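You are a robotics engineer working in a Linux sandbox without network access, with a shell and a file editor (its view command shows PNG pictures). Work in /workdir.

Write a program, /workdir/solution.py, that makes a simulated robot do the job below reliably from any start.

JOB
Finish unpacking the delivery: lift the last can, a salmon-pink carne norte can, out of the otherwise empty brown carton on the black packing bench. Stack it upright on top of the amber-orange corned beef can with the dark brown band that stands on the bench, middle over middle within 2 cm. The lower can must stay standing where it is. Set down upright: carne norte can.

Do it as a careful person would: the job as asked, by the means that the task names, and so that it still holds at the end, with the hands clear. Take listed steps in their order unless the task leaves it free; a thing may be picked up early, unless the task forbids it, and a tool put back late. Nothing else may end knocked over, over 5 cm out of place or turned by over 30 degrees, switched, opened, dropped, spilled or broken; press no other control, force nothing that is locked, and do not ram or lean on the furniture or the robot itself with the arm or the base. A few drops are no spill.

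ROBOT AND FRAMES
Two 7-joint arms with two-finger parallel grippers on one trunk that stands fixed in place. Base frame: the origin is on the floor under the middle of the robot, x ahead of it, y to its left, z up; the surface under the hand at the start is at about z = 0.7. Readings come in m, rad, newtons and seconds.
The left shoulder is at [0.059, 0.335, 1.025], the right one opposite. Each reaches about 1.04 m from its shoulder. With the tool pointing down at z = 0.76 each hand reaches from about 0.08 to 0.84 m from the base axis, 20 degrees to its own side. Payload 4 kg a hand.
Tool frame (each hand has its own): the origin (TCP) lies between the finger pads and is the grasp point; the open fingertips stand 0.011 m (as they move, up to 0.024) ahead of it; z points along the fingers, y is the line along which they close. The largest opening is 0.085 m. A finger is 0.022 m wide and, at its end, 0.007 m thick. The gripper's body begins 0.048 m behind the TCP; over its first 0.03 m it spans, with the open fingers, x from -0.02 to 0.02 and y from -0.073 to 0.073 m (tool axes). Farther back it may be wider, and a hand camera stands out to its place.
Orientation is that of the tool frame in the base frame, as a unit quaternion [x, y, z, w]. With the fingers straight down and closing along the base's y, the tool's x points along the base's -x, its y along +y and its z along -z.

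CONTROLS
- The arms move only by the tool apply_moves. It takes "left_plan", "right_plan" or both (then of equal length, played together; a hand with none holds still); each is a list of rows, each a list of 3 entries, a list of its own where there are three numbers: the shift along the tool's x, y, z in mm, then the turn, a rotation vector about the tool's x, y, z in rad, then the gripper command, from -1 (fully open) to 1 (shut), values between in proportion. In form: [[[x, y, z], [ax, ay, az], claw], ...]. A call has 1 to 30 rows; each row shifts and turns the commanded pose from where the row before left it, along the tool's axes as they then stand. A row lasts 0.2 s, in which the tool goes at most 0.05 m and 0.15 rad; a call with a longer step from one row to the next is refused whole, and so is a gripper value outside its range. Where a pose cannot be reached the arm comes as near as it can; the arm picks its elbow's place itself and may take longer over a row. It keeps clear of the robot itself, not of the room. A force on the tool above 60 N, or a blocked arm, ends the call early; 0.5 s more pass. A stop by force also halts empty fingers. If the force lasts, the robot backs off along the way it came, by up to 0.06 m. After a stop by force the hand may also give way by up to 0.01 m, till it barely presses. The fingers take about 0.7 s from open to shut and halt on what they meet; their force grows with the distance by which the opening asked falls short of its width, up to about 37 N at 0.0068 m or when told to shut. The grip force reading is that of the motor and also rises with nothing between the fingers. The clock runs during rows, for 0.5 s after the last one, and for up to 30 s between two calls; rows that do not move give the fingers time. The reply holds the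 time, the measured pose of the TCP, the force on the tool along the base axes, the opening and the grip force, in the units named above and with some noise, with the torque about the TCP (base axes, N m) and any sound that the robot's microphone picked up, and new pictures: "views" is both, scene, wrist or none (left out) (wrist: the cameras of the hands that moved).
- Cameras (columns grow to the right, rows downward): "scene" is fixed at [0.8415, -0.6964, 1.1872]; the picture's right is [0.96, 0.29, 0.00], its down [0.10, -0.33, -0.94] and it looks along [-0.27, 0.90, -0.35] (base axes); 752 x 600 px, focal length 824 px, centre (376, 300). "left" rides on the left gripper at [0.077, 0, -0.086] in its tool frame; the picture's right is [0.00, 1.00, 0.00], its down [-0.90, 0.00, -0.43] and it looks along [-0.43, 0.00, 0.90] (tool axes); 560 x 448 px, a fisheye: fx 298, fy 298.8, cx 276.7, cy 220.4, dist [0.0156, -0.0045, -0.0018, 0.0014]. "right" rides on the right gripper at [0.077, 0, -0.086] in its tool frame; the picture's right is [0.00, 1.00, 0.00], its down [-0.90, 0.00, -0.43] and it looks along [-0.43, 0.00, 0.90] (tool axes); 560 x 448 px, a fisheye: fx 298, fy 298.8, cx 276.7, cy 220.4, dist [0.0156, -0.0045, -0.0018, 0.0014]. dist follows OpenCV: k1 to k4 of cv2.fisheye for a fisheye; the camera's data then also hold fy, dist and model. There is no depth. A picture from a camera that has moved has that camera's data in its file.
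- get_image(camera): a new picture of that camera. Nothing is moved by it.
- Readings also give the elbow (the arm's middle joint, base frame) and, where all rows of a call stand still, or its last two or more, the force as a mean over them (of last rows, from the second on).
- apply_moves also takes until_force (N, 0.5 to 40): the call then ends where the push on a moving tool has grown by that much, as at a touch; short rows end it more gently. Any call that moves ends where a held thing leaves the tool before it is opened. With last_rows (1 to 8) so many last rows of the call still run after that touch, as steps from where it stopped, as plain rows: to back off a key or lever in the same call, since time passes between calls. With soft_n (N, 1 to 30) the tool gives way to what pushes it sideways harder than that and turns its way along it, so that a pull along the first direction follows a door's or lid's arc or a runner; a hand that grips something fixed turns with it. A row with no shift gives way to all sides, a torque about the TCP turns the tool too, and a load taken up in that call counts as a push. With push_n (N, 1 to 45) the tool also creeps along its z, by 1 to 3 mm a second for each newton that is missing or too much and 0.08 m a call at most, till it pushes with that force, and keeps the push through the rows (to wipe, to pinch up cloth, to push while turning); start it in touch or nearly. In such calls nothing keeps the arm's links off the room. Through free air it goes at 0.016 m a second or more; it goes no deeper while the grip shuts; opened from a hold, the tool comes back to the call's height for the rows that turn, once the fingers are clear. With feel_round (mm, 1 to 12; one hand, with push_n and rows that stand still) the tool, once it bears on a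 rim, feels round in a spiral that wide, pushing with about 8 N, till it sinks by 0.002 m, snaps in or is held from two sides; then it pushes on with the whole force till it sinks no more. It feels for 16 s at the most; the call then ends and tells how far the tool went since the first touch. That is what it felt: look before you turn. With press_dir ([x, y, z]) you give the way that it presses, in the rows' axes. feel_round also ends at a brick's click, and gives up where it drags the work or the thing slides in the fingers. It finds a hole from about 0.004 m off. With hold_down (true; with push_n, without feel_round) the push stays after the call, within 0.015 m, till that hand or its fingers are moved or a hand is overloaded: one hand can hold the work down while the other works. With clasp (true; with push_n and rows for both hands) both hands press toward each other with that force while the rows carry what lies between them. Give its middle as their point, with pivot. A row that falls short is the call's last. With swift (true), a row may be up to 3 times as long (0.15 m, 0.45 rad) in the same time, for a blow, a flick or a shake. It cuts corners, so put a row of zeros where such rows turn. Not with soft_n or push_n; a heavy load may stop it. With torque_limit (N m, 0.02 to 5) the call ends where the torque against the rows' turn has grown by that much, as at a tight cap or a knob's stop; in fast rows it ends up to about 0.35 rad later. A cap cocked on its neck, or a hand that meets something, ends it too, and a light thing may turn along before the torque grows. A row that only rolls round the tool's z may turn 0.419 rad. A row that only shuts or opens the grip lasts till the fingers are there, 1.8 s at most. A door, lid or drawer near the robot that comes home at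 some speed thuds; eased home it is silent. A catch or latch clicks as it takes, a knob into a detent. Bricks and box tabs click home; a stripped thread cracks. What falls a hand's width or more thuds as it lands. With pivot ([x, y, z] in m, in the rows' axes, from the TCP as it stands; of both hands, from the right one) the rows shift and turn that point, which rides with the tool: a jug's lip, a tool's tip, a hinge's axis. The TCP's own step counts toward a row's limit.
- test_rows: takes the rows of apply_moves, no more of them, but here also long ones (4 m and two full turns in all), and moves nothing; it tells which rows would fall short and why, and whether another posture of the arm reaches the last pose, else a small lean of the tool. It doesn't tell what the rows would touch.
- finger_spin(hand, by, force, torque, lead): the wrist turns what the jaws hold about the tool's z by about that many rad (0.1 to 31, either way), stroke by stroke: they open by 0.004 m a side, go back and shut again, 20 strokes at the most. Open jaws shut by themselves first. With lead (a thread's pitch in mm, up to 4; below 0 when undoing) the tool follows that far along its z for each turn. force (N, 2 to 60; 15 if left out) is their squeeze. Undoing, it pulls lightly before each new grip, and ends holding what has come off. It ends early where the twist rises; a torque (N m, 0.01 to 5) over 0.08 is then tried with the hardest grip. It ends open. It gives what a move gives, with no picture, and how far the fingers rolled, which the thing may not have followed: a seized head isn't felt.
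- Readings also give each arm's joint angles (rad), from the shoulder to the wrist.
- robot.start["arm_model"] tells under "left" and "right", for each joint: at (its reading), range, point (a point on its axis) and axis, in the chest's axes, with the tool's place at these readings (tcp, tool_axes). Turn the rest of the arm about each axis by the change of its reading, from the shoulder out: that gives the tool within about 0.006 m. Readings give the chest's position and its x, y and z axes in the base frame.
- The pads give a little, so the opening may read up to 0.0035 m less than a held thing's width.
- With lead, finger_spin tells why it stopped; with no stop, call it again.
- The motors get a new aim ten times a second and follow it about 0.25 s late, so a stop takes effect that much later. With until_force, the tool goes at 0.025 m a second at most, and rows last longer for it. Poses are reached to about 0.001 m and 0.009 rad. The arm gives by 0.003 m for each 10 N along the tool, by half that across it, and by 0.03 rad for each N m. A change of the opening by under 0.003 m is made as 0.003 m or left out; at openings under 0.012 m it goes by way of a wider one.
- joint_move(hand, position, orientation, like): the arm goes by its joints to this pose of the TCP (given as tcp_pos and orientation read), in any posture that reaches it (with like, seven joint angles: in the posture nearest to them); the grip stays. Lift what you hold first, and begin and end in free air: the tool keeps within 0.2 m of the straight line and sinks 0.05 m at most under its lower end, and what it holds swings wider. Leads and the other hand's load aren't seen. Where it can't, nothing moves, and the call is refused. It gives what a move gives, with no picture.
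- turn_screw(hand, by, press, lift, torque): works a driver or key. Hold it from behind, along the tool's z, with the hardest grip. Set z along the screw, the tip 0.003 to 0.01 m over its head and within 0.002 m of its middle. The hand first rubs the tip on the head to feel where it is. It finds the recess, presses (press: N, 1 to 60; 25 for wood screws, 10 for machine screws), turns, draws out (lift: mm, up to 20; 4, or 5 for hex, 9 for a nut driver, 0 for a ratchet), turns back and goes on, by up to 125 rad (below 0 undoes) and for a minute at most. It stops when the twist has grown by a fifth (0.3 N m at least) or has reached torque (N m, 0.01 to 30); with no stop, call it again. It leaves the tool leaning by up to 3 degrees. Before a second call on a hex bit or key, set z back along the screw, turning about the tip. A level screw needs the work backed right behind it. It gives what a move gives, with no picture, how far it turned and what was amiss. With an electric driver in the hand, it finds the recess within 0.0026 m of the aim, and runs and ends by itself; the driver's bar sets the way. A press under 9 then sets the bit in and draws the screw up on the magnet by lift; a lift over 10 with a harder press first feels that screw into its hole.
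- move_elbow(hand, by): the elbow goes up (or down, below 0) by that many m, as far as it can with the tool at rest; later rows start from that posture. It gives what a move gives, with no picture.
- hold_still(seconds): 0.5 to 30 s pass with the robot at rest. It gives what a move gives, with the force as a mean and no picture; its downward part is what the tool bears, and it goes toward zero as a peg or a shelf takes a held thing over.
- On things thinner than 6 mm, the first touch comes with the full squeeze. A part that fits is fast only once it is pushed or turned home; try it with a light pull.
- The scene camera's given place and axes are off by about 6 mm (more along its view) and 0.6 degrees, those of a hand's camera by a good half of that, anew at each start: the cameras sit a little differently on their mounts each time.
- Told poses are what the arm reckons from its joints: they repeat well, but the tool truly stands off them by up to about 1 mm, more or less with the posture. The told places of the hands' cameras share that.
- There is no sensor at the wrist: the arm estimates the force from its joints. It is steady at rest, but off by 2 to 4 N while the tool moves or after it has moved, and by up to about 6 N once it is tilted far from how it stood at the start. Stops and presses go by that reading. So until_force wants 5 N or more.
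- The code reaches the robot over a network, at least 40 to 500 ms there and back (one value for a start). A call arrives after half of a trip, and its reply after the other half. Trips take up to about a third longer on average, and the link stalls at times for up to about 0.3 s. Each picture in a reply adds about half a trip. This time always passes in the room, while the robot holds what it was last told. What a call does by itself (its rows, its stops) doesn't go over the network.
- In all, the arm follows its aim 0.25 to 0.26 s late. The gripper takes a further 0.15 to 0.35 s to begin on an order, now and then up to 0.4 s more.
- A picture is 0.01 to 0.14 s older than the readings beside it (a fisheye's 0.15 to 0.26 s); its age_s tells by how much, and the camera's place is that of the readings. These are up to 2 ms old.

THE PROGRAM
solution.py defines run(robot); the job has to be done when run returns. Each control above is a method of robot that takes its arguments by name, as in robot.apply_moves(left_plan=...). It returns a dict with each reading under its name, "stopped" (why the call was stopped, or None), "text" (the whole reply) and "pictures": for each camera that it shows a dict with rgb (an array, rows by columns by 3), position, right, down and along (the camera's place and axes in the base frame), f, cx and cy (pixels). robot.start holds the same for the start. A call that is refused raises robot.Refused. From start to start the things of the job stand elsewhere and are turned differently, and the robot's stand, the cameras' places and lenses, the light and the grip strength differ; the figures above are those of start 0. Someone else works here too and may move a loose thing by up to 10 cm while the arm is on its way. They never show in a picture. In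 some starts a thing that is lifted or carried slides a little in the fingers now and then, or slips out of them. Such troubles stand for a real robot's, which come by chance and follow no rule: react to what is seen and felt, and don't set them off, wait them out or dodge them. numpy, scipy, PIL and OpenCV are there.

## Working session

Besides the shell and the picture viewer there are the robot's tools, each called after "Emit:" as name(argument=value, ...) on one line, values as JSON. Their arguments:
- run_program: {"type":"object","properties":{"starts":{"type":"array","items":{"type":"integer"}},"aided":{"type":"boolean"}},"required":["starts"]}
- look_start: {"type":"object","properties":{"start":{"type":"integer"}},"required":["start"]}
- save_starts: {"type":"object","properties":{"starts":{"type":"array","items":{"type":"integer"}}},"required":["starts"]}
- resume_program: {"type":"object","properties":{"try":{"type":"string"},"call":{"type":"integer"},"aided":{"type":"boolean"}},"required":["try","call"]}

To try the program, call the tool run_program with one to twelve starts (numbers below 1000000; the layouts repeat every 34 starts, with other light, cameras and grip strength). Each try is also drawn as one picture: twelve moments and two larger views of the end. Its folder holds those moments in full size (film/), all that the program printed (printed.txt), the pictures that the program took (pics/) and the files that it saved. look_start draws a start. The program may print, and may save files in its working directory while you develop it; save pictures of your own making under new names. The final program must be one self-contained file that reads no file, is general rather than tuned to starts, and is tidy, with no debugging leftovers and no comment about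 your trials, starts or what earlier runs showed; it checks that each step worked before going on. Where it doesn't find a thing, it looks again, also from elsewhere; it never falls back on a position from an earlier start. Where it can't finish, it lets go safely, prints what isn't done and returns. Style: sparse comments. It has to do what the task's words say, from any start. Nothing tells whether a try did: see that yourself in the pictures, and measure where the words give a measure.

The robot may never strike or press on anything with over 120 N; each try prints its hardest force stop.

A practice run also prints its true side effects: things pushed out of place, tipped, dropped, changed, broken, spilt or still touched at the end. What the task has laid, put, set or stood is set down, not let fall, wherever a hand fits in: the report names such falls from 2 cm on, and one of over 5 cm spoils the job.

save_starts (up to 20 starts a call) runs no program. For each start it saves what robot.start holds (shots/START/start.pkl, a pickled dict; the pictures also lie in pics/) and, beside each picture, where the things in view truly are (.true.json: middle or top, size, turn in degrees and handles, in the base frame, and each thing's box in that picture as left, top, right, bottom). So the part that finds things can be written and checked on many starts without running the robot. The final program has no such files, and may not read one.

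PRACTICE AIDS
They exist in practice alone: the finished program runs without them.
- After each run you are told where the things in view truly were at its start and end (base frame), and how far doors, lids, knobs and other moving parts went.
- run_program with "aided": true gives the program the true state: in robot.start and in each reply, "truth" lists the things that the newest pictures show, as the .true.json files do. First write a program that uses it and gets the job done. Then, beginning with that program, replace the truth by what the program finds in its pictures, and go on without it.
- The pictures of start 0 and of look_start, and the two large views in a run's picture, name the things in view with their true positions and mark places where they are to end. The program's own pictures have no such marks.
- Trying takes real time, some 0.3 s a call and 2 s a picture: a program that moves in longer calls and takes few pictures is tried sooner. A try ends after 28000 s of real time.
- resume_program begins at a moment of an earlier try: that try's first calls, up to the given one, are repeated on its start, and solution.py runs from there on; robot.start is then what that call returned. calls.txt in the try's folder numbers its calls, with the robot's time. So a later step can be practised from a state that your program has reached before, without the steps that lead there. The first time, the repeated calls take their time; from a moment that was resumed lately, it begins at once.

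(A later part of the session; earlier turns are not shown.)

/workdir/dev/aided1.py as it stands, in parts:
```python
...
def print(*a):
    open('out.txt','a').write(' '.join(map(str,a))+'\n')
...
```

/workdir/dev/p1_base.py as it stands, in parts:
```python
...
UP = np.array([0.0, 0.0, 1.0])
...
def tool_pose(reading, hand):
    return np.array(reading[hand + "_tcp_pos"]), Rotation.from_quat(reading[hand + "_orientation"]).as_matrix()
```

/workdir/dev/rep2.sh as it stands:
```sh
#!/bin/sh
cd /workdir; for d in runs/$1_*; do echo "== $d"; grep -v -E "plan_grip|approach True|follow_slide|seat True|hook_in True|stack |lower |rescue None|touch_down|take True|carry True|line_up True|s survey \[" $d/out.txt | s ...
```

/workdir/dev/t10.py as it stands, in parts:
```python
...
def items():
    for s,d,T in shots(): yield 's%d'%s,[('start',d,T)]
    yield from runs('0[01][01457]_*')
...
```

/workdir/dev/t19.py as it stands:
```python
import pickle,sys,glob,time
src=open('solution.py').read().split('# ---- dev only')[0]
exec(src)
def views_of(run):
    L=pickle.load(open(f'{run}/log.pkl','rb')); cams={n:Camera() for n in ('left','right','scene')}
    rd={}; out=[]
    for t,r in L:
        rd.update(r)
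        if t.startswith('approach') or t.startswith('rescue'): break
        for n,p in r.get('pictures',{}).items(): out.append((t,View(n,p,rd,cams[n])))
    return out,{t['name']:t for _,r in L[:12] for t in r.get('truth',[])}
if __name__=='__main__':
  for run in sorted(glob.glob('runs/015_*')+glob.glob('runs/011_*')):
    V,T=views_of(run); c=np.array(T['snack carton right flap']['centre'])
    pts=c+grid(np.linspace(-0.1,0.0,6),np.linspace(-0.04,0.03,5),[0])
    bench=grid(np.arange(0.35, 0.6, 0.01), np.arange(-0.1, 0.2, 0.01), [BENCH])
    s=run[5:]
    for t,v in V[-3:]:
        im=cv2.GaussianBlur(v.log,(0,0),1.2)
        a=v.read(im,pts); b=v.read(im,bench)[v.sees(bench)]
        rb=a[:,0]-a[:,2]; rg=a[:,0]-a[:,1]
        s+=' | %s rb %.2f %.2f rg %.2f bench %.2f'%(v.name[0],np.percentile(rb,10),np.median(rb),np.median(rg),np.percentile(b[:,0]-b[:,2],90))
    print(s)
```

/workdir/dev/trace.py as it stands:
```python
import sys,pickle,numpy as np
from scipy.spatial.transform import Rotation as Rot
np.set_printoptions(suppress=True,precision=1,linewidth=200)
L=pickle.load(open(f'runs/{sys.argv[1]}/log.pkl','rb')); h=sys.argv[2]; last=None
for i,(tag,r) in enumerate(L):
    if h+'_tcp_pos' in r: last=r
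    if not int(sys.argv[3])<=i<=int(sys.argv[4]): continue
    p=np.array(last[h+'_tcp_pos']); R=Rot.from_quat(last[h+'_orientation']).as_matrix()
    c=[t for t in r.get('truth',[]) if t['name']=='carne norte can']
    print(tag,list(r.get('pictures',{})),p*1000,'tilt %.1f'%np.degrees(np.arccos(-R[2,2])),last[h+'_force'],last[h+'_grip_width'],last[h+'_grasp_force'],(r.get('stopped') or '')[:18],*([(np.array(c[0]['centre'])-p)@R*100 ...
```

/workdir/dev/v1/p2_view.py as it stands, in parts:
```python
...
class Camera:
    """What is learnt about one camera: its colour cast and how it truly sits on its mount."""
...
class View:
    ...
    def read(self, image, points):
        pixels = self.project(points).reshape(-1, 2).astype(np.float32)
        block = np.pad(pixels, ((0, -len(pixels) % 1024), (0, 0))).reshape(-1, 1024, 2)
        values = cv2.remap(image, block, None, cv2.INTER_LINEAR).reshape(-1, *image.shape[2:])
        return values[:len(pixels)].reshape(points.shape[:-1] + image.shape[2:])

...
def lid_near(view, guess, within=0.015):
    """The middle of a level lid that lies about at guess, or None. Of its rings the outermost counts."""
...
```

Emit:
run_program(starts=[2,3,5,7,9,12,26,31], aided=true)

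```text
start 2: the program ran to its end; ended at 67 s after 28 calls; force stops 0; side effects: can top tipped; can top was dropped, not set down; picture: runs/017_start2/film.png
truly, at the start (base frame, m): carne norte can middle [0.883, -0.042, 0.748], turned -90.0 degrees; corned beef can middle [0.585, 0.124, 0.744], turned 100.0 degrees; tomato sardine can middle [0.56, -0.18, 0.744], turned -90.0 degrees; corn chip bag middle [0.698, 0.345, 0.887], turned 101.0 degrees; corn chip bag middle [0.696, 0.355, 0.846], turned 90.0 degrees; can carton front flap middle [0.744, -0.05, 0.833], turned to 252.0 degrees (shut 0.0, open 130.0); cheese puff bag middle [0.681, 0.438, 0.877], turned -97.0 degrees; snack carton right flap middle [0.762, 0.206, 0.843], turned to 184.0 degrees (shut 0.0, open 130.0); cracker bag middle [0.713, 0.37, 0.813], turned -76.0 degrees; snack carton front flap middle [0.616, 0.443, 0.792], turned to 250.0 degrees (shut 0.0, open 130.0); can carton left flap middle [0.838, 0.148, 0.904], turned to 118.0 degrees (shut 0.0, open 130.0); choco bite bag middle [0.714, 0.303, 0.751], turned -82.0 degrees; can carton right flap middle [0.867, -0.233, 0.838], turned to 232.0 degrees (shut 0.0, open 130.0); choco bite bag middle [0.843, 0.305, 0.876], turned -107.0 degrees; cheese puff bag middle [0.815, 0.346, 0.846], turned 85.0 degrees; wafer bag middle [0.684, 0.544, 0.896], turned -101.0 degrees
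truly, at the end (base frame, m): carne norte can middle [0.823, 0.038, 0.731], turned -94.0 degrees; corned beef can middle [0.585, 0.124, 0.744], turned 100.0 degrees; corn chip bag middle [0.698, 0.345, 0.887], turned 101.0 degrees; can carton left flap middle [0.838, 0.148, 0.904], turned to 118.0 degrees (shut 0.0, open 130.0); snack carton right flap middle [0.762, 0.206, 0.843], turned to 184.0 degrees (shut 0.0, open 130.0); corn chip bag middle [0.696, 0.355, 0.846], turned 90.0 degrees; choco bite bag middle [0.843, 0.305, 0.876], turned -107.0 degrees; can carton front flap middle [0.742, -0.049, 0.833], turned to 253.0 degrees (shut 0.0, open 130.0); cheese puff bag middle [0.681, 0.438, 0.877], turned -97.0 degrees; choco bite bag middle [0.824, 0.417, 0.912], turned 128.0 degrees; cheese puff bag middle [0.815, 0.346, 0.846], turned 85.0 degrees; cracker bag middle [0.713, 0.37, 0.813], turned -76.0 degrees; can carton right flap middle [0.862, -0.234, 0.838], turned to 232.0 degrees (shut 0.0, open 130.0); tomato sardine can middle [0.56, -0.18, 0.744], turned -90.0 degrees; choco bite bag middle [0.714, 0.303, 0.751], turned -82.0 degrees; cassava chip bag middle [0.89, 0.371, 0.878], turned -45.0 degrees
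truly, parts that move: can carton front flap turns from 0 (shut) to 130 (open) degrees: 252 at the start, 252 to 253 on the way, 253 at the end; snack carton right flap turns from 0 (shut) to 130 (open) degrees: 184 at the start, 184 to 184 on the way, 184 at the end; snack carton front flap turns from 0 (shut) to 130 (open) degrees: 250 at the start, 250 to 250 on the way, 250 at the end; can carton left flap turns from 0 (shut) to 130 (open) degrees: 118 at the start, 118 to 118 on the way, 118 at the end; can carton right flap turns from 0 (shut) to 130 (open) degrees: 232 at the start, 232 to 232 on the way, 232 at the end; can carton back flap turns from 0 (shut) to 130 (open) degrees: 106 at the start, 106 to 107.7 on the way, 107.7 at the end
Not done: the carne norte can is not stacked, as no hand can get at it.

start 3: the program ran to its end; ended at 283 s after 105 calls; force stops 0; side effects: none; picture: runs/017_start3/film.png
truly, at the start (base frame, m): carne norte can middle [0.883, -0.042, 0.748], turned -90.0 degrees; corned beef can middle [0.617, 0.046, 0.744], turned 111.0 degrees; corn chip bag middle [0.698, 0.345, 0.887], turned 101.0 degrees; corn chip bag middle [0.696, 0.355, 0.846], turned 90.0 degrees; snack carton right flap middle [0.762, 0.206, 0.843], turned to 184.0 degrees (shut 0.0, open 130.0); cheese puff bag middle [0.681, 0.438, 0.877], turned -97.0 degrees; cracker bag middle [0.713, 0.37, 0.813], turned -76.0 degrees; snack carton front flap middle [0.616, 0.443, 0.792], turned to 250.0 degrees (shut 0.0, open 130.0); tomato sardine can middle [0.56, -0.18, 0.744], turned -90.0 degrees; choco bite bag middle [0.714, 0.303, 0.751], turned -82.0 degrees; can carton left flap middle [0.838, 0.148, 0.904], turned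 to 118.0 degrees (shut 0.0, open 130.0); choco bite bag middle [0.703, 0.484, 0.839], turned 169.0 degrees; mackerel can middle [0.515, 0.49, 0.744], turned -71.0 degrees; cheese puff bag middle [0.815, 0.346, 0.846], turned 85.0 degrees; choco bite bag middle [0.843, 0.305, 0.876], turned -107.0 degrees; can carton front flap middle [0.744, -0.05, 0.833], turned to 252.0 degrees (shut 0.0, open 130.0)
truly, at the end (base frame, m): carne norte can middle [0.616, 0.046, 0.828], turned -85.0 degrees; corned beef can middle [0.617, 0.046, 0.744], turned 110.0 degrees; corn chip bag middle [0.698, 0.345, 0.887], turned 101.0 degrees; can carton front flap middle [0.744, -0.049, 0.833], turned to 252.1 degrees (shut 0.0, open 130.0); can carton left flap middle [0.838, 0.149, 0.904], turned to 118.0 degrees (shut 0.0, open 130.0); corn chip bag middle [0.696, 0.355, 0.846], turned 90.0 degrees; snack carton right flap middle [0.762, 0.206, 0.843], turned to 184.0 degrees (shut 0.0, open 130.0); cheese puff bag middle [0.681, 0.438, 0.877], turned -97.0 degrees; cracker bag middle [0.713, 0.37, 0.813], turned -76.0 degrees; snack carton front flap middle [0.616, 0.443, 0.792], turned to 250.0 degrees (shut 0.0, open 130.0); choco bite bag middle [0.714, 0.303, 0.751], turned -82.0 degrees; can carton back flap middle [0.944, -0.021, 0.916], turned to 106.0 degrees (shut 0.0, open 130.0); choco bite bag middle [0.843, 0.305, 0.876], turned -107.0 degrees; cheese puff bag middle [0.815, 0.346, 0.846], turned 85.0 degrees; can carton middle [0.841, -0.055, 0.786], turned -90.0 degrees; choco bite bag middle [0.703, 0.484, 0.839], turned 169.0 degrees
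truly, parts that move: snack carton right flap turns from 0 (shut) to 130 (open) degrees: 184 at the start, 184 to 184 on the way, 184 at the end; snack carton front flap turns from 0 (shut) to 130 (open) degrees: 250 at the start, 250 to 250 on the way, 250 at the end; can carton left flap turns from 0 (shut) to 130 (open) degrees: 118 at the start, 118 to 118 on the way, 118 at the end; can carton front flap turns from 0 (shut) to 130 (open) degrees: 252 at the start, 252 to 252.1 on the way, 252.1 at the end; can carton right flap turns from 0 (shut) to 130 (open) degrees: 232 at the start, 232 to 232.1 on the way, 232.1 at the end; can carton back flap turns from 0 (shut) to 130 (open) degrees: 106 at the start, 106 to 106 on the way, 106 at the end
Done: the carne norte can stands on the corned beef can.

start 5: the program ran to its end; ended at 284 s after 127 calls; force stops 0; side effects: none; picture: runs/017_start5/film.png
truly, at the start (base frame, m): carne norte can middle [0.883, 0.008, 0.748], turned -90.0 degrees; corned beef can middle [0.499, -0.057, 0.744], turned -69.0 degrees; corn chip bag middle [0.698, 0.395, 0.887], turned 101.0 degrees; tomato sardine can middle [0.56, -0.13, 0.744], turned -90.0 degrees; snack carton right flap middle [0.762, 0.256, 0.843], turned to 184.0 degrees (shut 0.0, open 130.0); corn chip bag middle [0.696, 0.405, 0.846], turned 90.0 degrees; cheese puff bag middle [0.681, 0.488, 0.877], turned -97.0 degrees; cracker bag middle [0.713, 0.42, 0.813], turned -76.0 degrees; choco bite bag middle [0.714, 0.353, 0.751], turned -82.0 degrees; can carton left flap middle [0.838, 0.198, 0.904], turned to 118.0 degrees (shut 0.0, open 130.0); snack carton front flap middle [0.616, 0.493, 0.792], turned to 250.0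 degrees (shut 0.0, open 130.0); can carton front flap middle [0.744, 0.0, 0.833], turned to 252.0 degrees (shut 0.0, open 130.0); choco bite bag middle [0.843, 0.355, 0.876], turned -107.0 degrees; cheese puff bag middle [0.815, 0.396, 0.846], turned 85.0 degrees; choco bite bag middle [0.703, 0.534, 0.839], turned 169.0 degrees; mackerel can middle [0.515, 0.54, 0.744], turned -71.0 degrees
truly, at the end (base frame, m): carne norte can middle [0.498, -0.055, 0.828], turned 150.0 degrees; corned beef can middle [0.499, -0.056, 0.744], turned -64.0 degrees; corn chip bag middle [0.698, 0.395, 0.887], turned 101.0 degrees; cheese puff bag middle [0.681, 0.488, 0.877], turned -97.0 degrees; corn chip bag middle [0.696, 0.405, 0.846], turned 90.0 degrees; wafer bag middle [0.684, 0.594, 0.896], turned -101.0 degrees; snack carton front flap middle [0.616, 0.493, 0.792], turned to 250.0 degrees (shut 0.0, open 130.0); choco bite bag middle [0.703, 0.534, 0.839], turned 169.0 degrees; cracker bag middle [0.713, 0.42, 0.813], turned -76.0 degrees; milk candy bag middle [0.699, 0.602, 0.863], turned -14.0 degrees; choco bite bag middle [0.824, 0.467, 0.912], turned 128.0 degrees; mackerel can middle [0.515, 0.54, 0.744], turned -71.0 degrees; snack carton right flap middle [0.762, 0.256, 0.843], turned to 184.0 degrees (shut 0.0, open 130.0); cheese puff bag middle [0.815, 0.396, 0.846], turned 85.0 degrees; choco bite bag middle [0.843, 0.355, 0.876], turned -107.0 degrees; prawn cracker bag middle [0.716, 0.585, 0.803], turned 104.0 degrees
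truly, parts that move: snack carton right flap turns from 0 (shut) to 130 (open) degrees: 184 at the start, 184 to 184 on the way, 184 at the end; can carton left flap turns from 0 (shut) to 130 (open) degrees: 118 at the start, 118 to 118 on the way, 118 at the end; snack carton front flap turns from 0 (shut) to 130 (open) degrees: 250 at the start, 250 to 250 on the way, 250 at the end; can carton front flap turns from 0 (shut) to 130 (open) degrees: 252 at the start, 252 to 252 on the way, 252 at the end; can carton right flap turns from 0 (shut) to 130 (open) degrees: 232 at the start, 232 to 232 on the way, 232 at the end; can carton back flap turns from 0 (shut) to 130 (open) degrees: 106 at the start, 106 to 106 on the way, 106 at the end
Not done: the carne norte can is not stacked, as no carne norte can is in sight.

start 7: the program ran to its end; ended at 65 s after 28 calls; force stops 0; side effects: can top tipped; can top was dropped, not set down; picture: runs/017_start7/film.png
truly, at the start (base frame, m): carne norte can middle [0.883, -0.042, 0.748], turned -90.0 degrees; corned beef can middle [0.678, -0.131, 0.744], turned 109.0 degrees; corn chip bag middle [0.698, 0.345, 0.887], turned 101.0 degrees; tomato sardine can middle [0.56, -0.18, 0.744], turned -90.0 degrees; corn chip bag middle [0.696, 0.355, 0.846], turned 90.0 degrees; snack carton right flap middle [0.762, 0.206, 0.843], turned to 184.0 degrees (shut 0.0, open 130.0); cheese puff bag middle [0.681, 0.438, 0.877], turned -97.0 degrees; cracker bag middle [0.713, 0.37, 0.813], turned -76.0 degrees; can carton left flap middle [0.838, 0.148, 0.904], turned to 118.0 degrees (shut 0.0, open 130.0); snack carton front flap middle [0.616, 0.443, 0.792], turned to 250.0 degrees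 (shut 0.0, open 130.0); can carton front flap middle [0.744, -0.05, 0.833], turned to 252.0 degrees (shut 0.0, open 130.0); choco bite bag middle [0.714, 0.303, 0.751], turned -82.0 degrees; choco bite bag middle [0.843, 0.305, 0.876], turned -107.0 degrees; cheese puff bag middle [0.815, 0.346, 0.846], turned 85.0 degrees; choco bite bag middle [0.703, 0.484, 0.839], turned 169.0 degrees; choco bite bag middle [0.824, 0.417, 0.912], turned 128.0 degrees
truly, at the end (base frame, m): carne norte can middle [0.826, -0.132, 0.731], turned -164.0 degrees; corned beef can middle [0.678, -0.131, 0.744], turned 109.0 degrees; corn chip bag middle [0.698, 0.345, 0.887], turned 101.0 degrees; can carton left flap middle [0.838, 0.148, 0.904], turned to 118.0 degrees (shut 0.0, open 130.0); snack carton right flap middle [0.762, 0.206, 0.843], turned to 184.0 degrees (shut 0.0, open 130.0); corn chip bag middle [0.696, 0.355, 0.846], turned 90.0 degrees; choco bite bag middle [0.843, 0.305, 0.876], turned -107.0 degrees; can carton front flap middle [0.744, -0.05, 0.833], turned to 252.0 degrees (shut 0.0, open 130.0); cheese puff bag middle [0.681, 0.438, 0.877], turned -97.0 degrees; choco bite bag middle [0.824, 0.417, 0.912], turned 128.0 degrees; cheese puff bag middle [0.815, 0.346, 0.846], turned 85.0 degrees; cracker bag middle [0.713, 0.37, 0.813], turned -76.0 degrees; can carton right flap middle [0.867, -0.233, 0.838], turned to 232.0 degrees (shut 0.0, open 130.0); tomato sardine can middle [0.56, -0.18, 0.744], turned -90.0 degrees; choco bite bag middle [0.714, 0.303, 0.751], turned -82.0 degrees; cassava chip bag middle [0.89, 0.371, 0.878], turned -45.0 degrees
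truly, parts that move: snack carton right flap turns from 0 (shut) to 130 (open) degrees: 184 at the start, 184 to 184 on the way, 184 at the end; can carton left flap turns from 0 (shut) to 130 (open) degrees: 118 at the start, 118 to 118 on the way, 118 at the end; snack carton front flap turns from 0 (shut) to 130 (open) degrees: 250 at the start, 250 to 250 on the way, 250 at the end; can carton front flap turns from 0 (shut) to 130 (open) degrees: 252 at the start, 252 to 252 on the way, 252 at the end; can carton right flap turns from 0 (shut) to 130 (open) degrees: 232 at the start, 232 to 232 on the way, 232 at the end; can carton back flap turns from 0 (shut) to 130 (open) degrees: 106 at the start, 106 to 106 on the way, 106 at the end
Not done: the carne norte can is not stacked, as no hand can get at it.

start 9: the program ran to its end; ended at 72 s after 28 calls; force stops 0; side effects: can top tipped; can top was dropped, not set down; picture: runs/017_start9/film.png
truly, at the start (base frame, m): carne norte can middle [0.883, 0.008, 0.748], turned -90.0 degrees; corned beef can middle [0.505, 0.03, 0.744], turned 9.0 degrees; tomato sardine can middle [0.56, -0.13, 0.744], turned -90.0 degrees; can carton front flap middle [0.744, 0.0, 0.833], turned to 252.0 degrees (shut 0.0, open 130.0); can carton right flap middle [0.867, -0.183, 0.838], turned to 232.0 degrees (shut 0.0, open 130.0); corn chip bag middle [0.698, 0.395, 0.887], turned 101.0 degrees; snack carton right flap middle [0.762, 0.256, 0.843], turned to 184.0 degrees (shut 0.0, open 130.0); corn chip bag middle [0.696, 0.405, 0.846], turned 90.0 degrees; can carton left flap middle [0.838, 0.198, 0.904], turned to 118.0 degrees (shut 0.0, open 130.0)
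truly, at the end (base frame, m): carne norte can middle [0.817, 0.02, 0.731], turned -85.0 degrees; corned beef can middle [0.505, 0.03, 0.744], turned 9.0 degrees; can carton left flap middle [0.837, 0.198, 0.904], turned to 118.0 degrees (shut 0.0, open 130.0); snack carton right flap middle [0.762, 0.256, 0.843], turned to 184.0 degrees (shut 0.0, open 130.0); corn chip bag middle [0.698, 0.395, 0.887], turned 101.0 degrees; corn chip bag middle [0.696, 0.405, 0.846], turned 90.0 degrees; choco bite bag middle [0.843, 0.355, 0.876], turned -107.0 degrees; can carton right flap middle [0.866, -0.183, 0.838], turned to 232.0 degrees (shut 0.0, open 130.0); can carton front flap middle [0.743, 0.0, 0.833], turned to 252.7 degrees (shut 0.0, open 130.0); cheese puff bag middle [0.815, 0.396, 0.846], turned 85.0 degrees; cheese puff bag middle [0.681, 0.488, 0.877], turned -97.0 degrees; cracker bag middle [0.713, 0.42, 0.813], turned -76.0 degrees; tomato sardine can middle [0.56, -0.13, 0.744], turned -90.0 degrees; choco bite bag middle [0.824, 0.467, 0.912], turned 128.0 degrees; large tuna can middle [1.018, 0.187, 1.037], turned -24.0 degrees; mackerel can middle [1.018, 0.243, 1.03], turned -42.0 degrees
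truly, parts that move: can carton front flap turns from 0 (shut) to 130 (open) degrees: 252 at the start, 252 to 252.7 on the way, 252.7 at the end; can carton right flap turns from 0 (shut) to 130 (open) degrees: 232 at the start, 232 to 232 on the way, 232 at the end; snack carton right flap turns from 0 (shut) to 130 (open) degrees: 184 at the start, 184 to 184 on the way, 184 at the end; can carton left flap turns from 0 (shut) to 130 (open) degrees: 118 at the start, 118 to 118 on the way, 118 at the end; snack carton front flap turns from 0 (shut) to 130 (open) degrees: 250 at the start, 250 to 250 on the way, 250 at the end; can carton back flap turns from 0 (shut) to 130 (open) degrees: 106 at the start, 106 to 106.2 on the way, 106.2 at the end
Not done: the carne norte can is not stacked, as no hand can get at it.

start 12: the program ran to its end; ended at 97 s after 40 calls; force stops 0; side effects: can top tipped; can top tipped; carton was pushed out of place; can top was pushed out of place; can top was dropped, not set down; picture: runs/017_start12/film.png
truly, at the start (base frame, m): carne norte can middle [0.883, -0.042, 0.748], turned -90.0 degrees; corned beef can middle [0.554, -0.036, 0.744], turned 37.0 degrees; snack carton right flap middle [0.762, 0.206, 0.843], turned to 184.0 degrees (shut 0.0, open 130.0); corn chip bag middle [0.698, 0.345, 0.887], turned 101.0 degrees; corn chip bag middle [0.696, 0.355, 0.846], turned 90.0 degrees; can carton left flap middle [0.838, 0.149, 0.904], turned to 118.0 degrees (shut 0.0, open 130.0); can carton front flap middle [0.744, -0.049, 0.833], turned to 252.0 degrees (shut 0.0, open 130.0); cracker bag middle [0.713, 0.371, 0.813], turned -76.0 degrees; cheese puff bag middle [0.681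, 0.438, 0.877], turned -97.0 degrees; tomato sardine can middle [0.56, -0.18, 0.744], turned -90.0 degrees; snack carton front flap middle [0.616, 0.443, 0.792], turned to 250.0 degrees (shut 0.0, open 130.0); choco bite bag middle [0.843, 0.306, 0.876], turned -107.0 degrees; cheese puff bag middle [0.815, 0.346, 0.846], turned 85.0 degrees; corn chip bag middle [0.823, 0.317, 0.779], turned -94.0 degrees; choco bite bag middle [0.824, 0.418, 0.912], turned 128.0 degrees; choco bite bag middle [0.702, 0.485, 0.839], turned 169.0 degrees
truly, at the end (base frame, m): carne norte can middle [0.638, -0.041, 0.731], turned -81.0 degrees; corned beef can middle [0.49, -0.041, 0.727], turned 96.0 degrees; cheese puff bag middle [0.681, 0.438, 0.877], turned -97.0 degrees; corn chip bag middle [0.698, 0.345, 0.887], turned 101.0 degrees; wafer bag middle [0.684, 0.544, 0.896], turned -101.0 degrees; corn chip bag middle [0.696, 0.355, 0.846], turned 90.0 degrees; snack carton front flap middle [0.616, 0.443, 0.792], turned to 250.0 degrees (shut 0.0, open 130.0); choco bite bag middle [0.702, 0.485, 0.839], turned 169.0 degrees; milk candy bag middle [0.699, 0.552, 0.863], turned -14.0 degrees; can carton left flap middle [0.626, 0.141, 0.904], turned to 118.0 degrees (shut 0.0, open 130.0); can carton right flap middle [0.673, -0.239, 0.838], turned to 232.0 degrees (shut 0.0, open 130.0); cracker bag middle [0.713, 0.371, 0.813], turned -76.0 degrees; choco bite bag middle [0.824, 0.418, 0.912], turned 128.0 degrees; mackerel can middle [0.515, 0.49, 0.744], turned -71.0 degrees; prawn cracker bag middle [0.715, 0.535, 0.803], turned 104.0 degrees; cheese puff bag middle [0.815, 0.346, 0.846], turned 85.0 degrees
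truly, parts that move: snack carton right flap turns from 0 (shut) to 130 (open) degrees: 184 at the start, 184 to 184 on the way, 184 at the end; can carton left flap turns from 0 (shut) to 130 (open) degrees: 118 at the start, 118 to 118 on the way, 118 at the end; can carton front flap turns from 0 (shut) to 130 (open) degrees: 252 at the start, 252 to 257.8 on the way, 257.8 at the end; snack carton front flap turns from 0 (shut) to 130 (open) degrees: 250 at the start, 250 to 250 on the way, 250 at the end; can carton right flap turns from 0 (shut) to 130 (open) degrees: 232 at the start, 232 to 232 on the way, 232 at the end; can carton back flap turns from 0 (shut) to 130 (open) degrees: 106 at the start, 106 to 106.4 on the way, 106.4 at the end
Not done: the carne norte can is not stacked, as no standing corned beef can is in sight.

start 26: the program ran to its end; ended at 92 s after 40 calls; force stops 0; side effects: can top tipped; can top on the floor; can top was dropped, not set down; picture: runs/017_start26/film.png
truly, at the start (base frame, m): carne norte can middle [0.883, -0.092, 0.748], turned -90.0 degrees; corned beef can middle [0.637, 0.072, 0.744], turned -13.0 degrees; tomato sardine can middle [0.56, -0.23, 0.744], turned -90.0 degrees; can carton front flap middle [0.744, -0.1, 0.833], turned to 252.0 degrees (shut 0.0, open 130.0); corn chip bag middle [0.698, 0.295, 0.887], turned 101.0 degrees; corn chip bag middle [0.696, 0.305, 0.846], turned 90.0 degrees; cheese puff bag middle [0.681, 0.388, 0.877], turned -97.0 degrees; snack carton right flap middle [0.762, 0.156, 0.843], turned to 184.0 degrees (shut 0.0, open 130.0); snack carton front flap middle [0.616, 0.393, 0.792], turned to 250.0 degrees (shut 0.0, open 130.0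); cracker bag middle [0.713, 0.32, 0.813], turned -76.0 degrees; can carton right flap middle [0.867, -0.283, 0.838], turned to 232.0 degrees (shut 0.0, open 130.0); mackerel can middle [0.515, 0.44, 0.744], turned -71.0 degrees; choco bite bag middle [0.714, 0.253, 0.751], turned -82.0 degrees
truly, at the end (base frame, m): corned beef can middle [0.637, 0.072, 0.744], turned -13.0 degrees; cheese puff bag middle [0.681, 0.388, 0.877], turned -97.0 degrees; wafer bag middle [0.684, 0.494, 0.896], turned -101.0 degrees; corn chip bag middle [0.698, 0.295, 0.887], turned 101.0 degrees; milk candy bag middle [0.699, 0.502, 0.863], turned -14.0 degrees; snack carton front flap middle [0.616, 0.393, 0.792], turned to 250.0 degrees (shut 0.0, open 130.0); choco bite bag middle [0.703, 0.434, 0.839], turned 169.0 degrees; corn chip bag middle [0.696, 0.305, 0.846], turned 90.0 degrees; mackerel can middle [0.515, 0.44, 0.744], turned -71.0 degrees; cracker bag middle [0.713, 0.32, 0.813], turned -76.0 degrees; choco bite bag middle [0.824, 0.367, 0.912], turned 128.0 degrees; prawn cracker bag middle [0.716, 0.485, 0.803], turned 104.0 degrees; tomato sardine can middle [0.56, -0.23, 0.744], turned -90.0 degrees; cheese puff bag middle [0.815, 0.296, 0.846], turned 85.0 degrees; choco bite bag middle [0.84, 0.384, 0.856], turned 88.0 degrees; corn chip bag middle [0.829, 0.456, 0.833], turned -78.0 degrees
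truly, parts that move: can carton front flap turns from 0 (shut) to 130 (open) degrees: 252 at the start, 252 to 257.9 on the way, 257.9 at the end; snack carton right flap turns from 0 (shut) to 130 (open) degrees: 184 at the start, 184 to 184 on the way, 184 at the end; snack carton front flap turns from 0 (shut) to 130 (open) degrees: 250 at the start, 250 to 250 on the way, 250 at the end; can carton right flap turns from 0 (shut) to 130 (open) degrees: 232 at the start, 232 to 232 on the way, 232 at the end; can carton left flap turns from 0 (shut) to 130 (open) degrees: 118 at the start, 118 to 118 on the way, 118 at the end; can carton back flap turns from 0 (shut) to 130 (open) degrees: 106 at the start, 102.8 to 106 on the way, 102.8 at the end
Not done: the carne norte can is not stacked, as no carne norte can is in sight.

start 31: the program ran to its end; ended at 100 s after 41 calls; force stops 0; side effects: can top tipped; can top tipped; can top was pushed out of place; can top is still touched; can top was dropped, not set down; picture: runs/017_start31/film.png
truly, at the start (base frame, m): carne norte can middle [0.883, -0.042, 0.748], turned -90.0 degrees; corned beef can middle [0.636, 0.114, 0.744], turned -84.0 degrees; tomato sardine can middle [0.56, -0.18, 0.744], turned -90.0 degrees; corn chip bag middle [0.698, 0.345, 0.887], turned 101.0 degrees; can carton front flap middle [0.744, -0.05, 0.833], turned to 252.0 degrees (shut 0.0, open 130.0); corn chip bag middle [0.696, 0.355, 0.846], turned 90.0 degrees; cheese puff bag middle [0.681, 0.438, 0.877], turned -97.0 degrees; snack carton right flap middle [0.762, 0.206, 0.843], turned to 184.0 degrees (shut 0.0, open 130.0); cracker bag middle [0.713, 0.37, 0.813], turned -76.0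 degrees; snack carton front flap middle [0.616, 0.443, 0.792], turned to 250.0 degrees (shut 0.0, open 130.0); choco bite bag middle [0.714, 0.303, 0.751], turned -82.0 degrees; can carton left flap middle [0.838, 0.148, 0.904], turned to 118.0 degrees (shut 0.0, open 130.0); mackerel can middle [0.515, 0.49, 0.744], turned -71.0 degrees; cheese puff bag middle [0.815, 0.346, 0.846], turned 85.0 degrees; can carton right flap middle [0.867, -0.233, 0.838], turned to 232.0 degrees (shut 0.0, open 130.0); choco bite bag middle [0.843, 0.305, 0.876], turned -107.0 degrees
truly, at the end (base frame, m): carne norte can middle [0.186, 0.366, 0.711], turned 0.0 degrees; corned beef can middle [0.679, 0.171, 0.727], turned -26.0 degrees; cheese puff bag middle [0.681, 0.438, 0.877], turned -97.0 degrees; corn chip bag middle [0.698, 0.345, 0.887], turned 101.0 degrees; wafer bag middle [0.684, 0.544, 0.896], turned -101.0 degrees; corn chip bag middle [0.696, 0.355, 0.846], turned 90.0 degrees; snack carton front flap middle [0.616, 0.443, 0.792], turned to 250.0 degrees (shut 0.0, open 130.0); milk candy bag middle [0.699, 0.552, 0.863], turned -14.0 degrees; cracker bag middle [0.713, 0.37, 0.813], turned -76.0 degrees; choco bite bag middle [0.824, 0.417, 0.912], turned 128.0 degrees; mackerel can middle [0.515, 0.49, 0.744], turned -71.0 degrees; prawn cracker bag middle [0.716, 0.535, 0.803], turned 104.0 degrees; cheese puff bag middle [0.815, 0.346, 0.846], turned 85.0 degrees; snack carton right flap middle [0.762, 0.206, 0.843], turned to 184.0 degrees (shut 0.0, open 130.0); choco bite bag middle [0.843, 0.305, 0.876], turned -107.0 degrees; choco bite bag middle [0.84, 0.434, 0.856], turned 88.0 degrees
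truly, parts that move: can carton front flap turns from 0 (shut) to 130 (open) degrees: 252 at the start, 252 to 252 on the way, 252 at the end; snack carton right flap turns from 0 (shut) to 130 (open) degrees: 184 at the start, 184 to 184 on the way, 184 at the end; snack carton front flap turns from 0 (shut) to 130 (open) degrees: 250 at the start, 250 to 250 on the way, 250 at the end; can carton left flap turns from 0 (shut) to 130 (open) degrees: 118 at the start, 118 to 118 on the way, 118 at the end; can carton right flap turns from 0 (shut) to 130 (open) degrees: 232 at the start, 232 to 232 on the way, 232 at the end; can carton back flap turns from 0 (shut) to 130 (open) degrees: 106 at the start, 106 to 106 on the way, 106 at the end
Not done: the carne norte can is not stacked, as no carne norte can is in sight.
```

```bash
cd /workdir; sh dev/rep2.sh 017 135 | grep -v plan_flight; grep -E "carry|line_up|hook_in|stacked_lid|take_again|stack " runs/017_start5/out.txt | cut -c1-120 | sed 's/  */ /g' | tail -14
```

```text
== runs/017_start12
 DROPPED at row 12 of 17 [638 -41 731] t90
== runs/017_start2
 DROPPED at row 3 of 17 [823 38 731] t90
 28 66s survey 'FALLEN' [ 4. 0. -0.7] [ 1. -0.1 0. ] [-0.4 -0.8 0.5] 0.37 | [823 38 731] t90
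== runs/017_start26
 DROPPED at row 10 of 15 [ 643 -111 27] t90
== runs/017_start3
 stop in carry call 36 row 13 (right hand): the held thing left the tool; the comm [([0.8775, -0.0526, 0.9287], [-1.0, -0.2, -0.4])]
 36 104s carry False False False False | [886 -42 748] t0
 stop in carry call 53 row 6 (right hand): the held thing left the tool; the comma [([0.885, -0.0412, 0.8379], [-1.0, -2.1, 0.7])]
 53 150s carry False False False False | [885 -42 748] t0
 stop in carry call 70 row 7 (right hand): the held thing left the tool; the comma [([0.8798, -0.0422, 0.8548], [-1.4, 0.3, 0.3])]
 70 196s carry False False False False | [883 -37 748] t0
104 280s stacked_lid [ 0.7 -0.3 84. ] | [616 46 828] t0
== runs/017_start31
 DROPPED at row 12 of 15 [186 367 711] t90
== runs/017_start5
 DROPPED at row 13 of 19 [438 -52 727] t90
 33 77s survey 'FALLEN' [-1. -1. -0.7] [-0.6 -0.8 0. ] [0.2 0.1 0. ] 0.37 | [438 -52 727] t90
 33 77s plan_rescue 'right' [424.7 -71.2 732.9] 56 29 | [438 -52 727] t90
 39 105s plan_rest 'right' [486. 115. 766.] -40 -60 | [430 -52 731] t90
 stop in line_up call 78 row 2 (right hand): the force on the tool changed by as muc [([0.5002, -0.0564, 0.8934], [-1.4, 1.3, -0.6])]
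 78 201s line_up False [-25.3 0. 57.3] 24.0 | [501 -57 829] t0
 78 201s seat False | [501 -57 829] t0
 stop in line_up call 85 row 3 (right hand): the force on the tool changed by as muc [([0.4997, -0.0566, 0.8928], [-1.2, 1.6, 1.0])]
 85 212s line_up False [-25.3 0. 57.3] 24.0 | [500 -57 829] t0
 85 212s seat False | [500 -57 829] t0
 stop in line_up call 92 row 3 (right hand): the force on the tool changed by as muc [([0.501, -0.0557, 0.8949], [-2.5, 0.4, -0.6])]
 92 222s line_up False [-25.3 0. 57.3] 24.0 | [500 -58 832] t4
 92 222s seat False | [500 -58 832] t4
 stop in line_up call 99 row 2 (right hand): the force on the tool changed by as muc [([0.4996, -0.0566, 0.8946], [-0.8, 0.9, 0.6])]
 99 233s line_up False [-25.3 0. 57.3] 24.0 | [498 -59 832] t5
 99 233s seat False | [498 -59 832] t5
 stop in line_up call 105 row 11 (right hand): the held thing left the tool; the comm [([0.5006, -0.0535, 0.9061], [-1.4, 2.3, 1.0])]
105 244s line_up False [-25.3 0. 57.3] 24.0 | [505 -69 833] t12
105 244s seat False | [505 -69 833] t12
106 246s carry False False False False | [498 -58 829] t1
== runs/017_start7
 DROPPED at row 1 of 13 [ 826 -132 731] t90
 28 65s survey 'FALLEN' [ 0. -1. -0.7] [ 0.2 -1. 0. ] [-0.6 0.1 -0.2] 0.38 | [ 826 -132 731] t90
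== runs/017_start9
 DROPPED at row 4 of 19 [817 20 731] t90
 28 70s survey 'FALLEN' [ 5. 2. -0.7] [1. 0.2 0. ] [-1.8 0.6 -1. ] 0.39 | [817 20 731] t90
 83 206s carry True 15 [-0.7 -0.4 -0.2] [-1.1 0.2 -0.2] | [425 -77 903] t1 b [500 -57]
 stop in line_up call 85 row 3 (right hand): the force on the tool changed by as muc [([0.4997, -0.0566, 0.8928], [-1.
 85 212s line_up False [-25.3 0. 57.3] 24.0 | [500 -57 829] t0 b [500 -57]
 90 217s carry True 15 [-0.9 -0.5 -0.3] [-1. 0. -0.3] | [426 -77 903] t0 b [500 -57]
 stop in line_up call 92 row 3 (right hand): the force on the tool changed by as muc [([0.501, -0.0557, 0.8949], [-2.5
 92 222s line_up False [-25.3 0. 57.3] 24.0 | [500 -58 832] t4 b [500 -57]
 97 228s carry True 14 [-0.9 0.2 -0.2] [-0.8 0.1 -0.2] | [424 -79 905] t5 b [500 -57]
 stop in line_up call 99 row 2 (right hand): the force on the tool changed by as muc [([0.4996, -0.0566, 0.8946], [-0.
 99 233s line_up False [-25.3 0. 57.3] 24.0 | [498 -59 832] t5 b [500 -57]
104 239s carry True 15 [-0.9 0. -0.3] [-0.9 0.2 -0.3] | [423 -79 905] t5 b [500 -57]
 stop in line_up call 105 row 11 (right hand): the held thing left the tool; the comm [([0.5006, -0.0535, 0.9061], [-1
105 244s line_up False [-25.3 0. 57.3] 24.0 | [505 -69 833] t12 b [501 -60]
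106 246s carry False False False False | [498 -58 829] t1 b [499 -57]
106 246s stack False | [498 -58 829] t1 b [499 -57]
```

```bash
cd /workdir; python dev/trace.py 017_start12 right 17 23 | cut -c1-150; echo; python dev/trace.py 017_start26 right 17 23 | cut -c1-150; echo; python dev/trace.py 017_start31 right 17 23 | cut -c1-150; echo;  python dev/trace.py 017_start5 right 66 78 | cut -c1-150; grep -E " take | survey" runs/017_start5/out.txt | cut -c1-130
```

```text
take17 ['right'] [882.8 -40.5 766.6] tilt 29.9 [-2.3, 0.2, -0.1] 0.0752 0.1  [-9.8  1.4 15.8] 0
move18 [] [882.5 -40.7 766.8] tilt 30.2 [-2.1, 0.3, -1.4] 0.0528 33.3  [-10.    0.1  16. ] 0
move19 [] [859.7 -47.2 967.1] tilt 30.2 [-1.8, 0.2, -1.0] 0.0532 33.9  [-25.2   0.9  50.2] 0
move20 [] [504.2 -54.7 968.3] tilt 30.0 [-2.2, 0.9, 0.5] 0.0756 0.1  [ -4.1  24.5 271.6] 90
move21 [] [504.7 -54.5 968.4] tilt 29.9 [-2.0, 0.9, 0.6] 0.0756 0.0  [ -4.5  24.  271.5] 90
move22 [] [ 504.5  -54.4 1019.8] tilt 29.9 [-1.5, 0.1, -1.2] 0.0756 0.1  [-30.   23.9 316.1] 90
move23 [] [ 504.3  -54.3 1019.8] tilt 29.9 [-1.5, 0.0, -1.2] 0.0756 0.1  [-29.9  24.1 316.2] 90

take17 ['right'] [880.6 -91.1 766.2] tilt 30.0 [0.7, -3.3, 0.0] 0.0752 0.1  [-7.7  2.  16.6] 0
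move18 [] [880.8 -91.5 766.9] tilt 30.0 [0.5, -3.6, 2.6] 0.0528 35.9  [-8.   1.5 17.2] 0
move19 [] [872.4 -93.6 967.1] tilt 29.9 [-1.4, -4.0, -2.5] 0.0528 35.0  [-8.   0.3 17.4] 0
move20 [] [594.9   8.2 968.1] tilt 30.2 [-2.1, -4.4, 0.3] 0.0752 0.0  [-158.3  207.6  185.6] 91
move21 [] [595.1   9.  968.4] tilt 30.1 [-2.3, -4.0, 0.5] 0.0752 0.1  [-504.2  122.3  796.1] 90
move22 [] [ 595.4    9.3 1019.3] tilt 30.1 [-1.6, -4.9, -0.3] 0.0752 0.2  [-530.8  121.7  839.5] 90
move23 [] [ 595.4    9.2 1019.1] tilt 30.1 [-1.8, -5.4, 0.1] 0.0752 0.1  [-530.6  121.6  839.4] 90

approach17 ['right'] [884.  -42.4 767.2] tilt 29.8 [0.1, 0.0, 2.5] 0.0752 0.0  [-10.1  -0.8  16.3] 0
take18 ['right'] [884.  -42.4 767.2] tilt 29.8 [0.1, 0.0, 2.5] 0.0752 0.0  [-10.1  -0.8  16.3] 0
move19 [] [883.8 -42.3 767.4] tilt 29.8 [0.0, -0.1, 2.5] 0.0528 42.4  [-10.5   0.2  16.3] 0
move20 [] [860.7 -49.  968.7] tilt 29.8 [-0.7, -0.3, 0.6] 0.0528 42.1  [-9.8 -0.3 15.9] 0
move21 [] [575.7  68.2 968.8] tilt 30.0 [1.1, -1.0, 0.2] 0.0752 0.0  [ -78.4 -126.3  231.5] 92
move22 [] [575.6  68.5 968.3] tilt 29.9 [-0.3, -0.6, -0.2] 0.0752 0.0  [-257.8 -467.5  148.5] 90
move23 [] [ 575.1   68.4 1019.9] tilt 29.9 [-0.5, -0.1, -0.3] 0.0752 0.0  [-283.1 -467.3  193.5] 90

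move66 [] [482.6 116.9 823.8] tilt 24.5 [-2.5, 1.4, 1.0] 0.0748 0.1  [-32.7  -1.4  72.8] 0
approach67 ['right'] [482.6 116.9 823.8] tilt 24.5 [-2.5, 1.4, 1.0] 0.0748 0.1  [-32.7  -1.4  72.8] 0
move68 [] [482.3 117.7 762.7] tilt 24.0 [0.1, 2.3, 1.6] 0.0748 0.0  [-7.  -0.3 17.4] 0
approach69 ['right'] [482.3 117.7 762.7] tilt 24.0 [0.1, 2.3, 1.6] 0.0748 0.0  [-7.  -0.3 17.4] 0
take70 ['right'] [482.3 117.7 762.7] tilt 24.0 [0.1, 2.3, 1.6] 0.0748 0.0  [-7.  -0.3 17.4] 0
move71 [] [482.4 117.7 762.9] tilt 24.0 [0.3, 2.4, 1.7] 0.0528 27.0  [-7.1 -0.3 17.5] 0
move72 [] [483.5 117.4 967.7] tilt 24.0 [-0.7, 1.5, -1.3] 0.0524 26.6  [-24.2   0.4  55.7] 1
move73 [] [425.1 -76.6 968.2] tilt 23.5 [-1.0, 1.9, -2.0] 0.0512 24.0  [-26.2   0.7  59.7] 2
move74 [] [425.1 -76.8 968.1] tilt 23.5 [-1.0, 1.7, -1.6] 0.0512 24.0  [-26.1   0.5  59.6] 2
carry75 ['right'] [425.1 -76.8 968.1] tilt 23.5 [-1.0, 1.7, -1.6] 0.0512 24.0  [-26.1   0.5  59.6] 2
carry76 ['left'] [425.1 -76.8 968.1] tilt 23.5 [-1.0, 1.7, -1.6] 0.0512 24.0  [-26.1   0.5  59.6] 2
move77 [] [499.7 -57.3 900.2] tilt 24.4 [-0.3, 2.7, -0.9] 0.0512 24.0  [-26.6  -0.3  59.5] 1
move78 [] [500.2 -56.4 893.4] tilt 24.2 [-1.4, 1.3, -0.6] 0.0512 23.7 stopped in row 2 ( [-25.9   0.7  59. ] 0
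 11    25s survey [0.2 0.9 0.1] [-0.1 -0.1  0.2] 0.35 [[0.5 -0.06] 'bbobo' [0.51 0.54] 'oooo' [0.56 -0.13] 'oo--o' [0.88 0.01] 'oc
 19    48s take True [-1.5 -0.9  0.1] [-0.1  0.2 -0.9] 0.0528 | [882   7 748] t0 b [499 -57]
 33    77s survey 'FALLEN' [-1.  -1.  -0.7] [-0.6 -0.8  0. ] [0.2 0.1 0. ] 0.37 [[0.5 -0.06] 'bboboob-o' [0.51 0.54] 'ooooooo' [0.
 63   158s survey [-0.5 -0.5  0.2] [-0.9  0.2 -0. ] 0.43 [[0.5 -0.06] 'bboboob-oob-oobbo' [0.51 0.54] 'oooooooooooo' [0.56 -0.13] 
 71   185s take True [-0.5 -0.5  0.1] [ 0.  -0.1  0.2] 0.0528 | [483 118 744] t0 b [500 -57]
```

View /workdir/runs/017_start12/film.png

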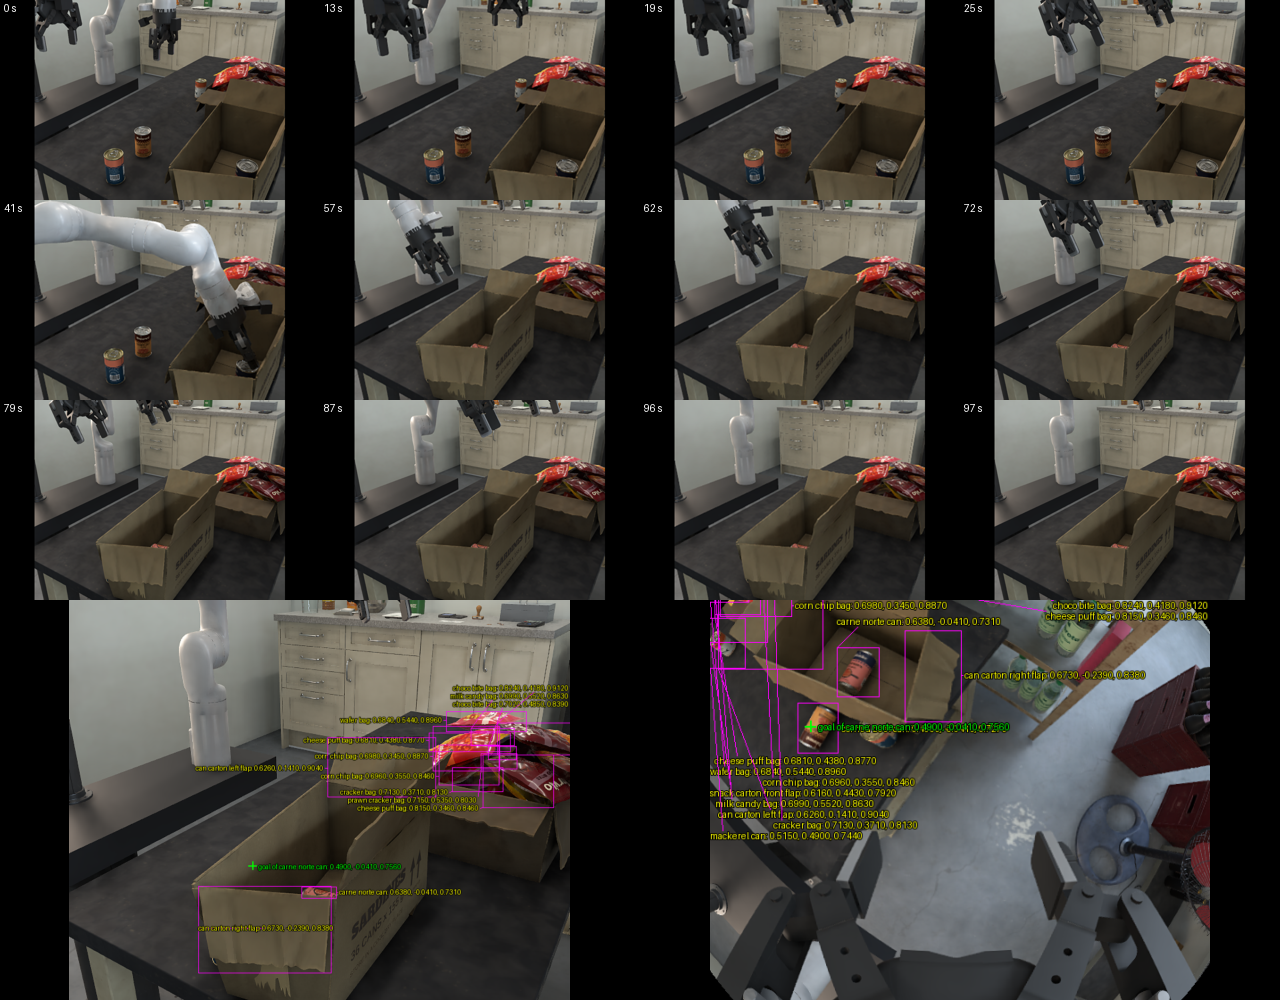

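```bash
cd /workdir; cat > dev/t23.py <<'EOF'
# held-lid ranging on every logged picture of the holding hand
exec(open('dev/t19.py').read().split("if __name__")[0])
def held_lid(view, expected):
    for drop in (0, 0.02, 0.04):
        lid = lid_near(view, expected - drop * UP, 0.02)
        if lid is not None: return lid, drop
    return None, None
errs=[];n=0
for run in sorted(glob.glob('runs/01[1-7]_*')):
    try: L=pickle.load(open(f'{run}/log.pkl','rb'))
    except Exception: continue
    cams={k:Camera() for k in ('left','right','scene')}; rd={}; T={}; rel=None
    for t,r in L:
        rd.update(r); T.update({x['name']:x for x in r.get('truth',[])})
        for k,p in r.get('pictures',{}).items():
            v=View(k,p,rd,cams[k])
            if k=='scene': continue
            pl,ax=tool_pose(rd,k); top=np.array(T['carne norte can']['centre'])+0.044*UP
            if t.startswith('take'):
                rel=(top-pl)@ax; lid=lid_near(v,top); bias=0 if lid is None else lid-top
            elif t.startswith(('carry','follow')) and rd[k+'_grip_width']<0.06:
                exp=pl+ax@rel; lid,d=held_lid(v,exp); n+=1
                sl=(top-exp)*1000; e=None if lid is None else (lid-bias-top)*1000
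                if e is None or np.abs(e).max()>3 or abs(sl[2])>8: print(run[5:],t,'slide',sl.round(),'err',None if e is None else e.round(1),d,'tilt',T['carne norte can']['tilt'])
print(n)
EOF
python dev/t23.py 2>&1 | tail -50
```

```text
015_start1 carry21 slide [-2.  1. -1.] err [ 0.6  4.  -0.1] 0 tilt 1
015_start1 follow_slide25 slide [-2. -0. -1.] err [ 0.7  5.  -0.5] 0 tilt 1
015_start20 follow_slide26 slide [-1. -1. -1.] err [-4.8 -0.7 -5.2] 0 tilt 3
015_start20 carry31 slide [-1. -0. -1.] err [-4.6 -1.1 -5.1] 0 tilt 3
017_start5 carry75 slide [ -1.  -1. -46.] err [1.7 1.8 1. ] 0.02 tilt 2
017_start5 carry82 slide [  0.  -1. -46.] err [0.9 1.4 0.8] 0.02 tilt 1
017_start5 carry89 slide [ -1.  -1. -45.] err [1.  2.  0.2] 0.02 tilt 0
017_start5 carry96 slide [ -2.  -3. -44.] err [2.6 3.7 0.9] 0.02 tilt 5
017_start5 carry103 slide [ -3.  -3. -44.] err [3.4 3.8 0.7] 0.02 tilt 5
39
```

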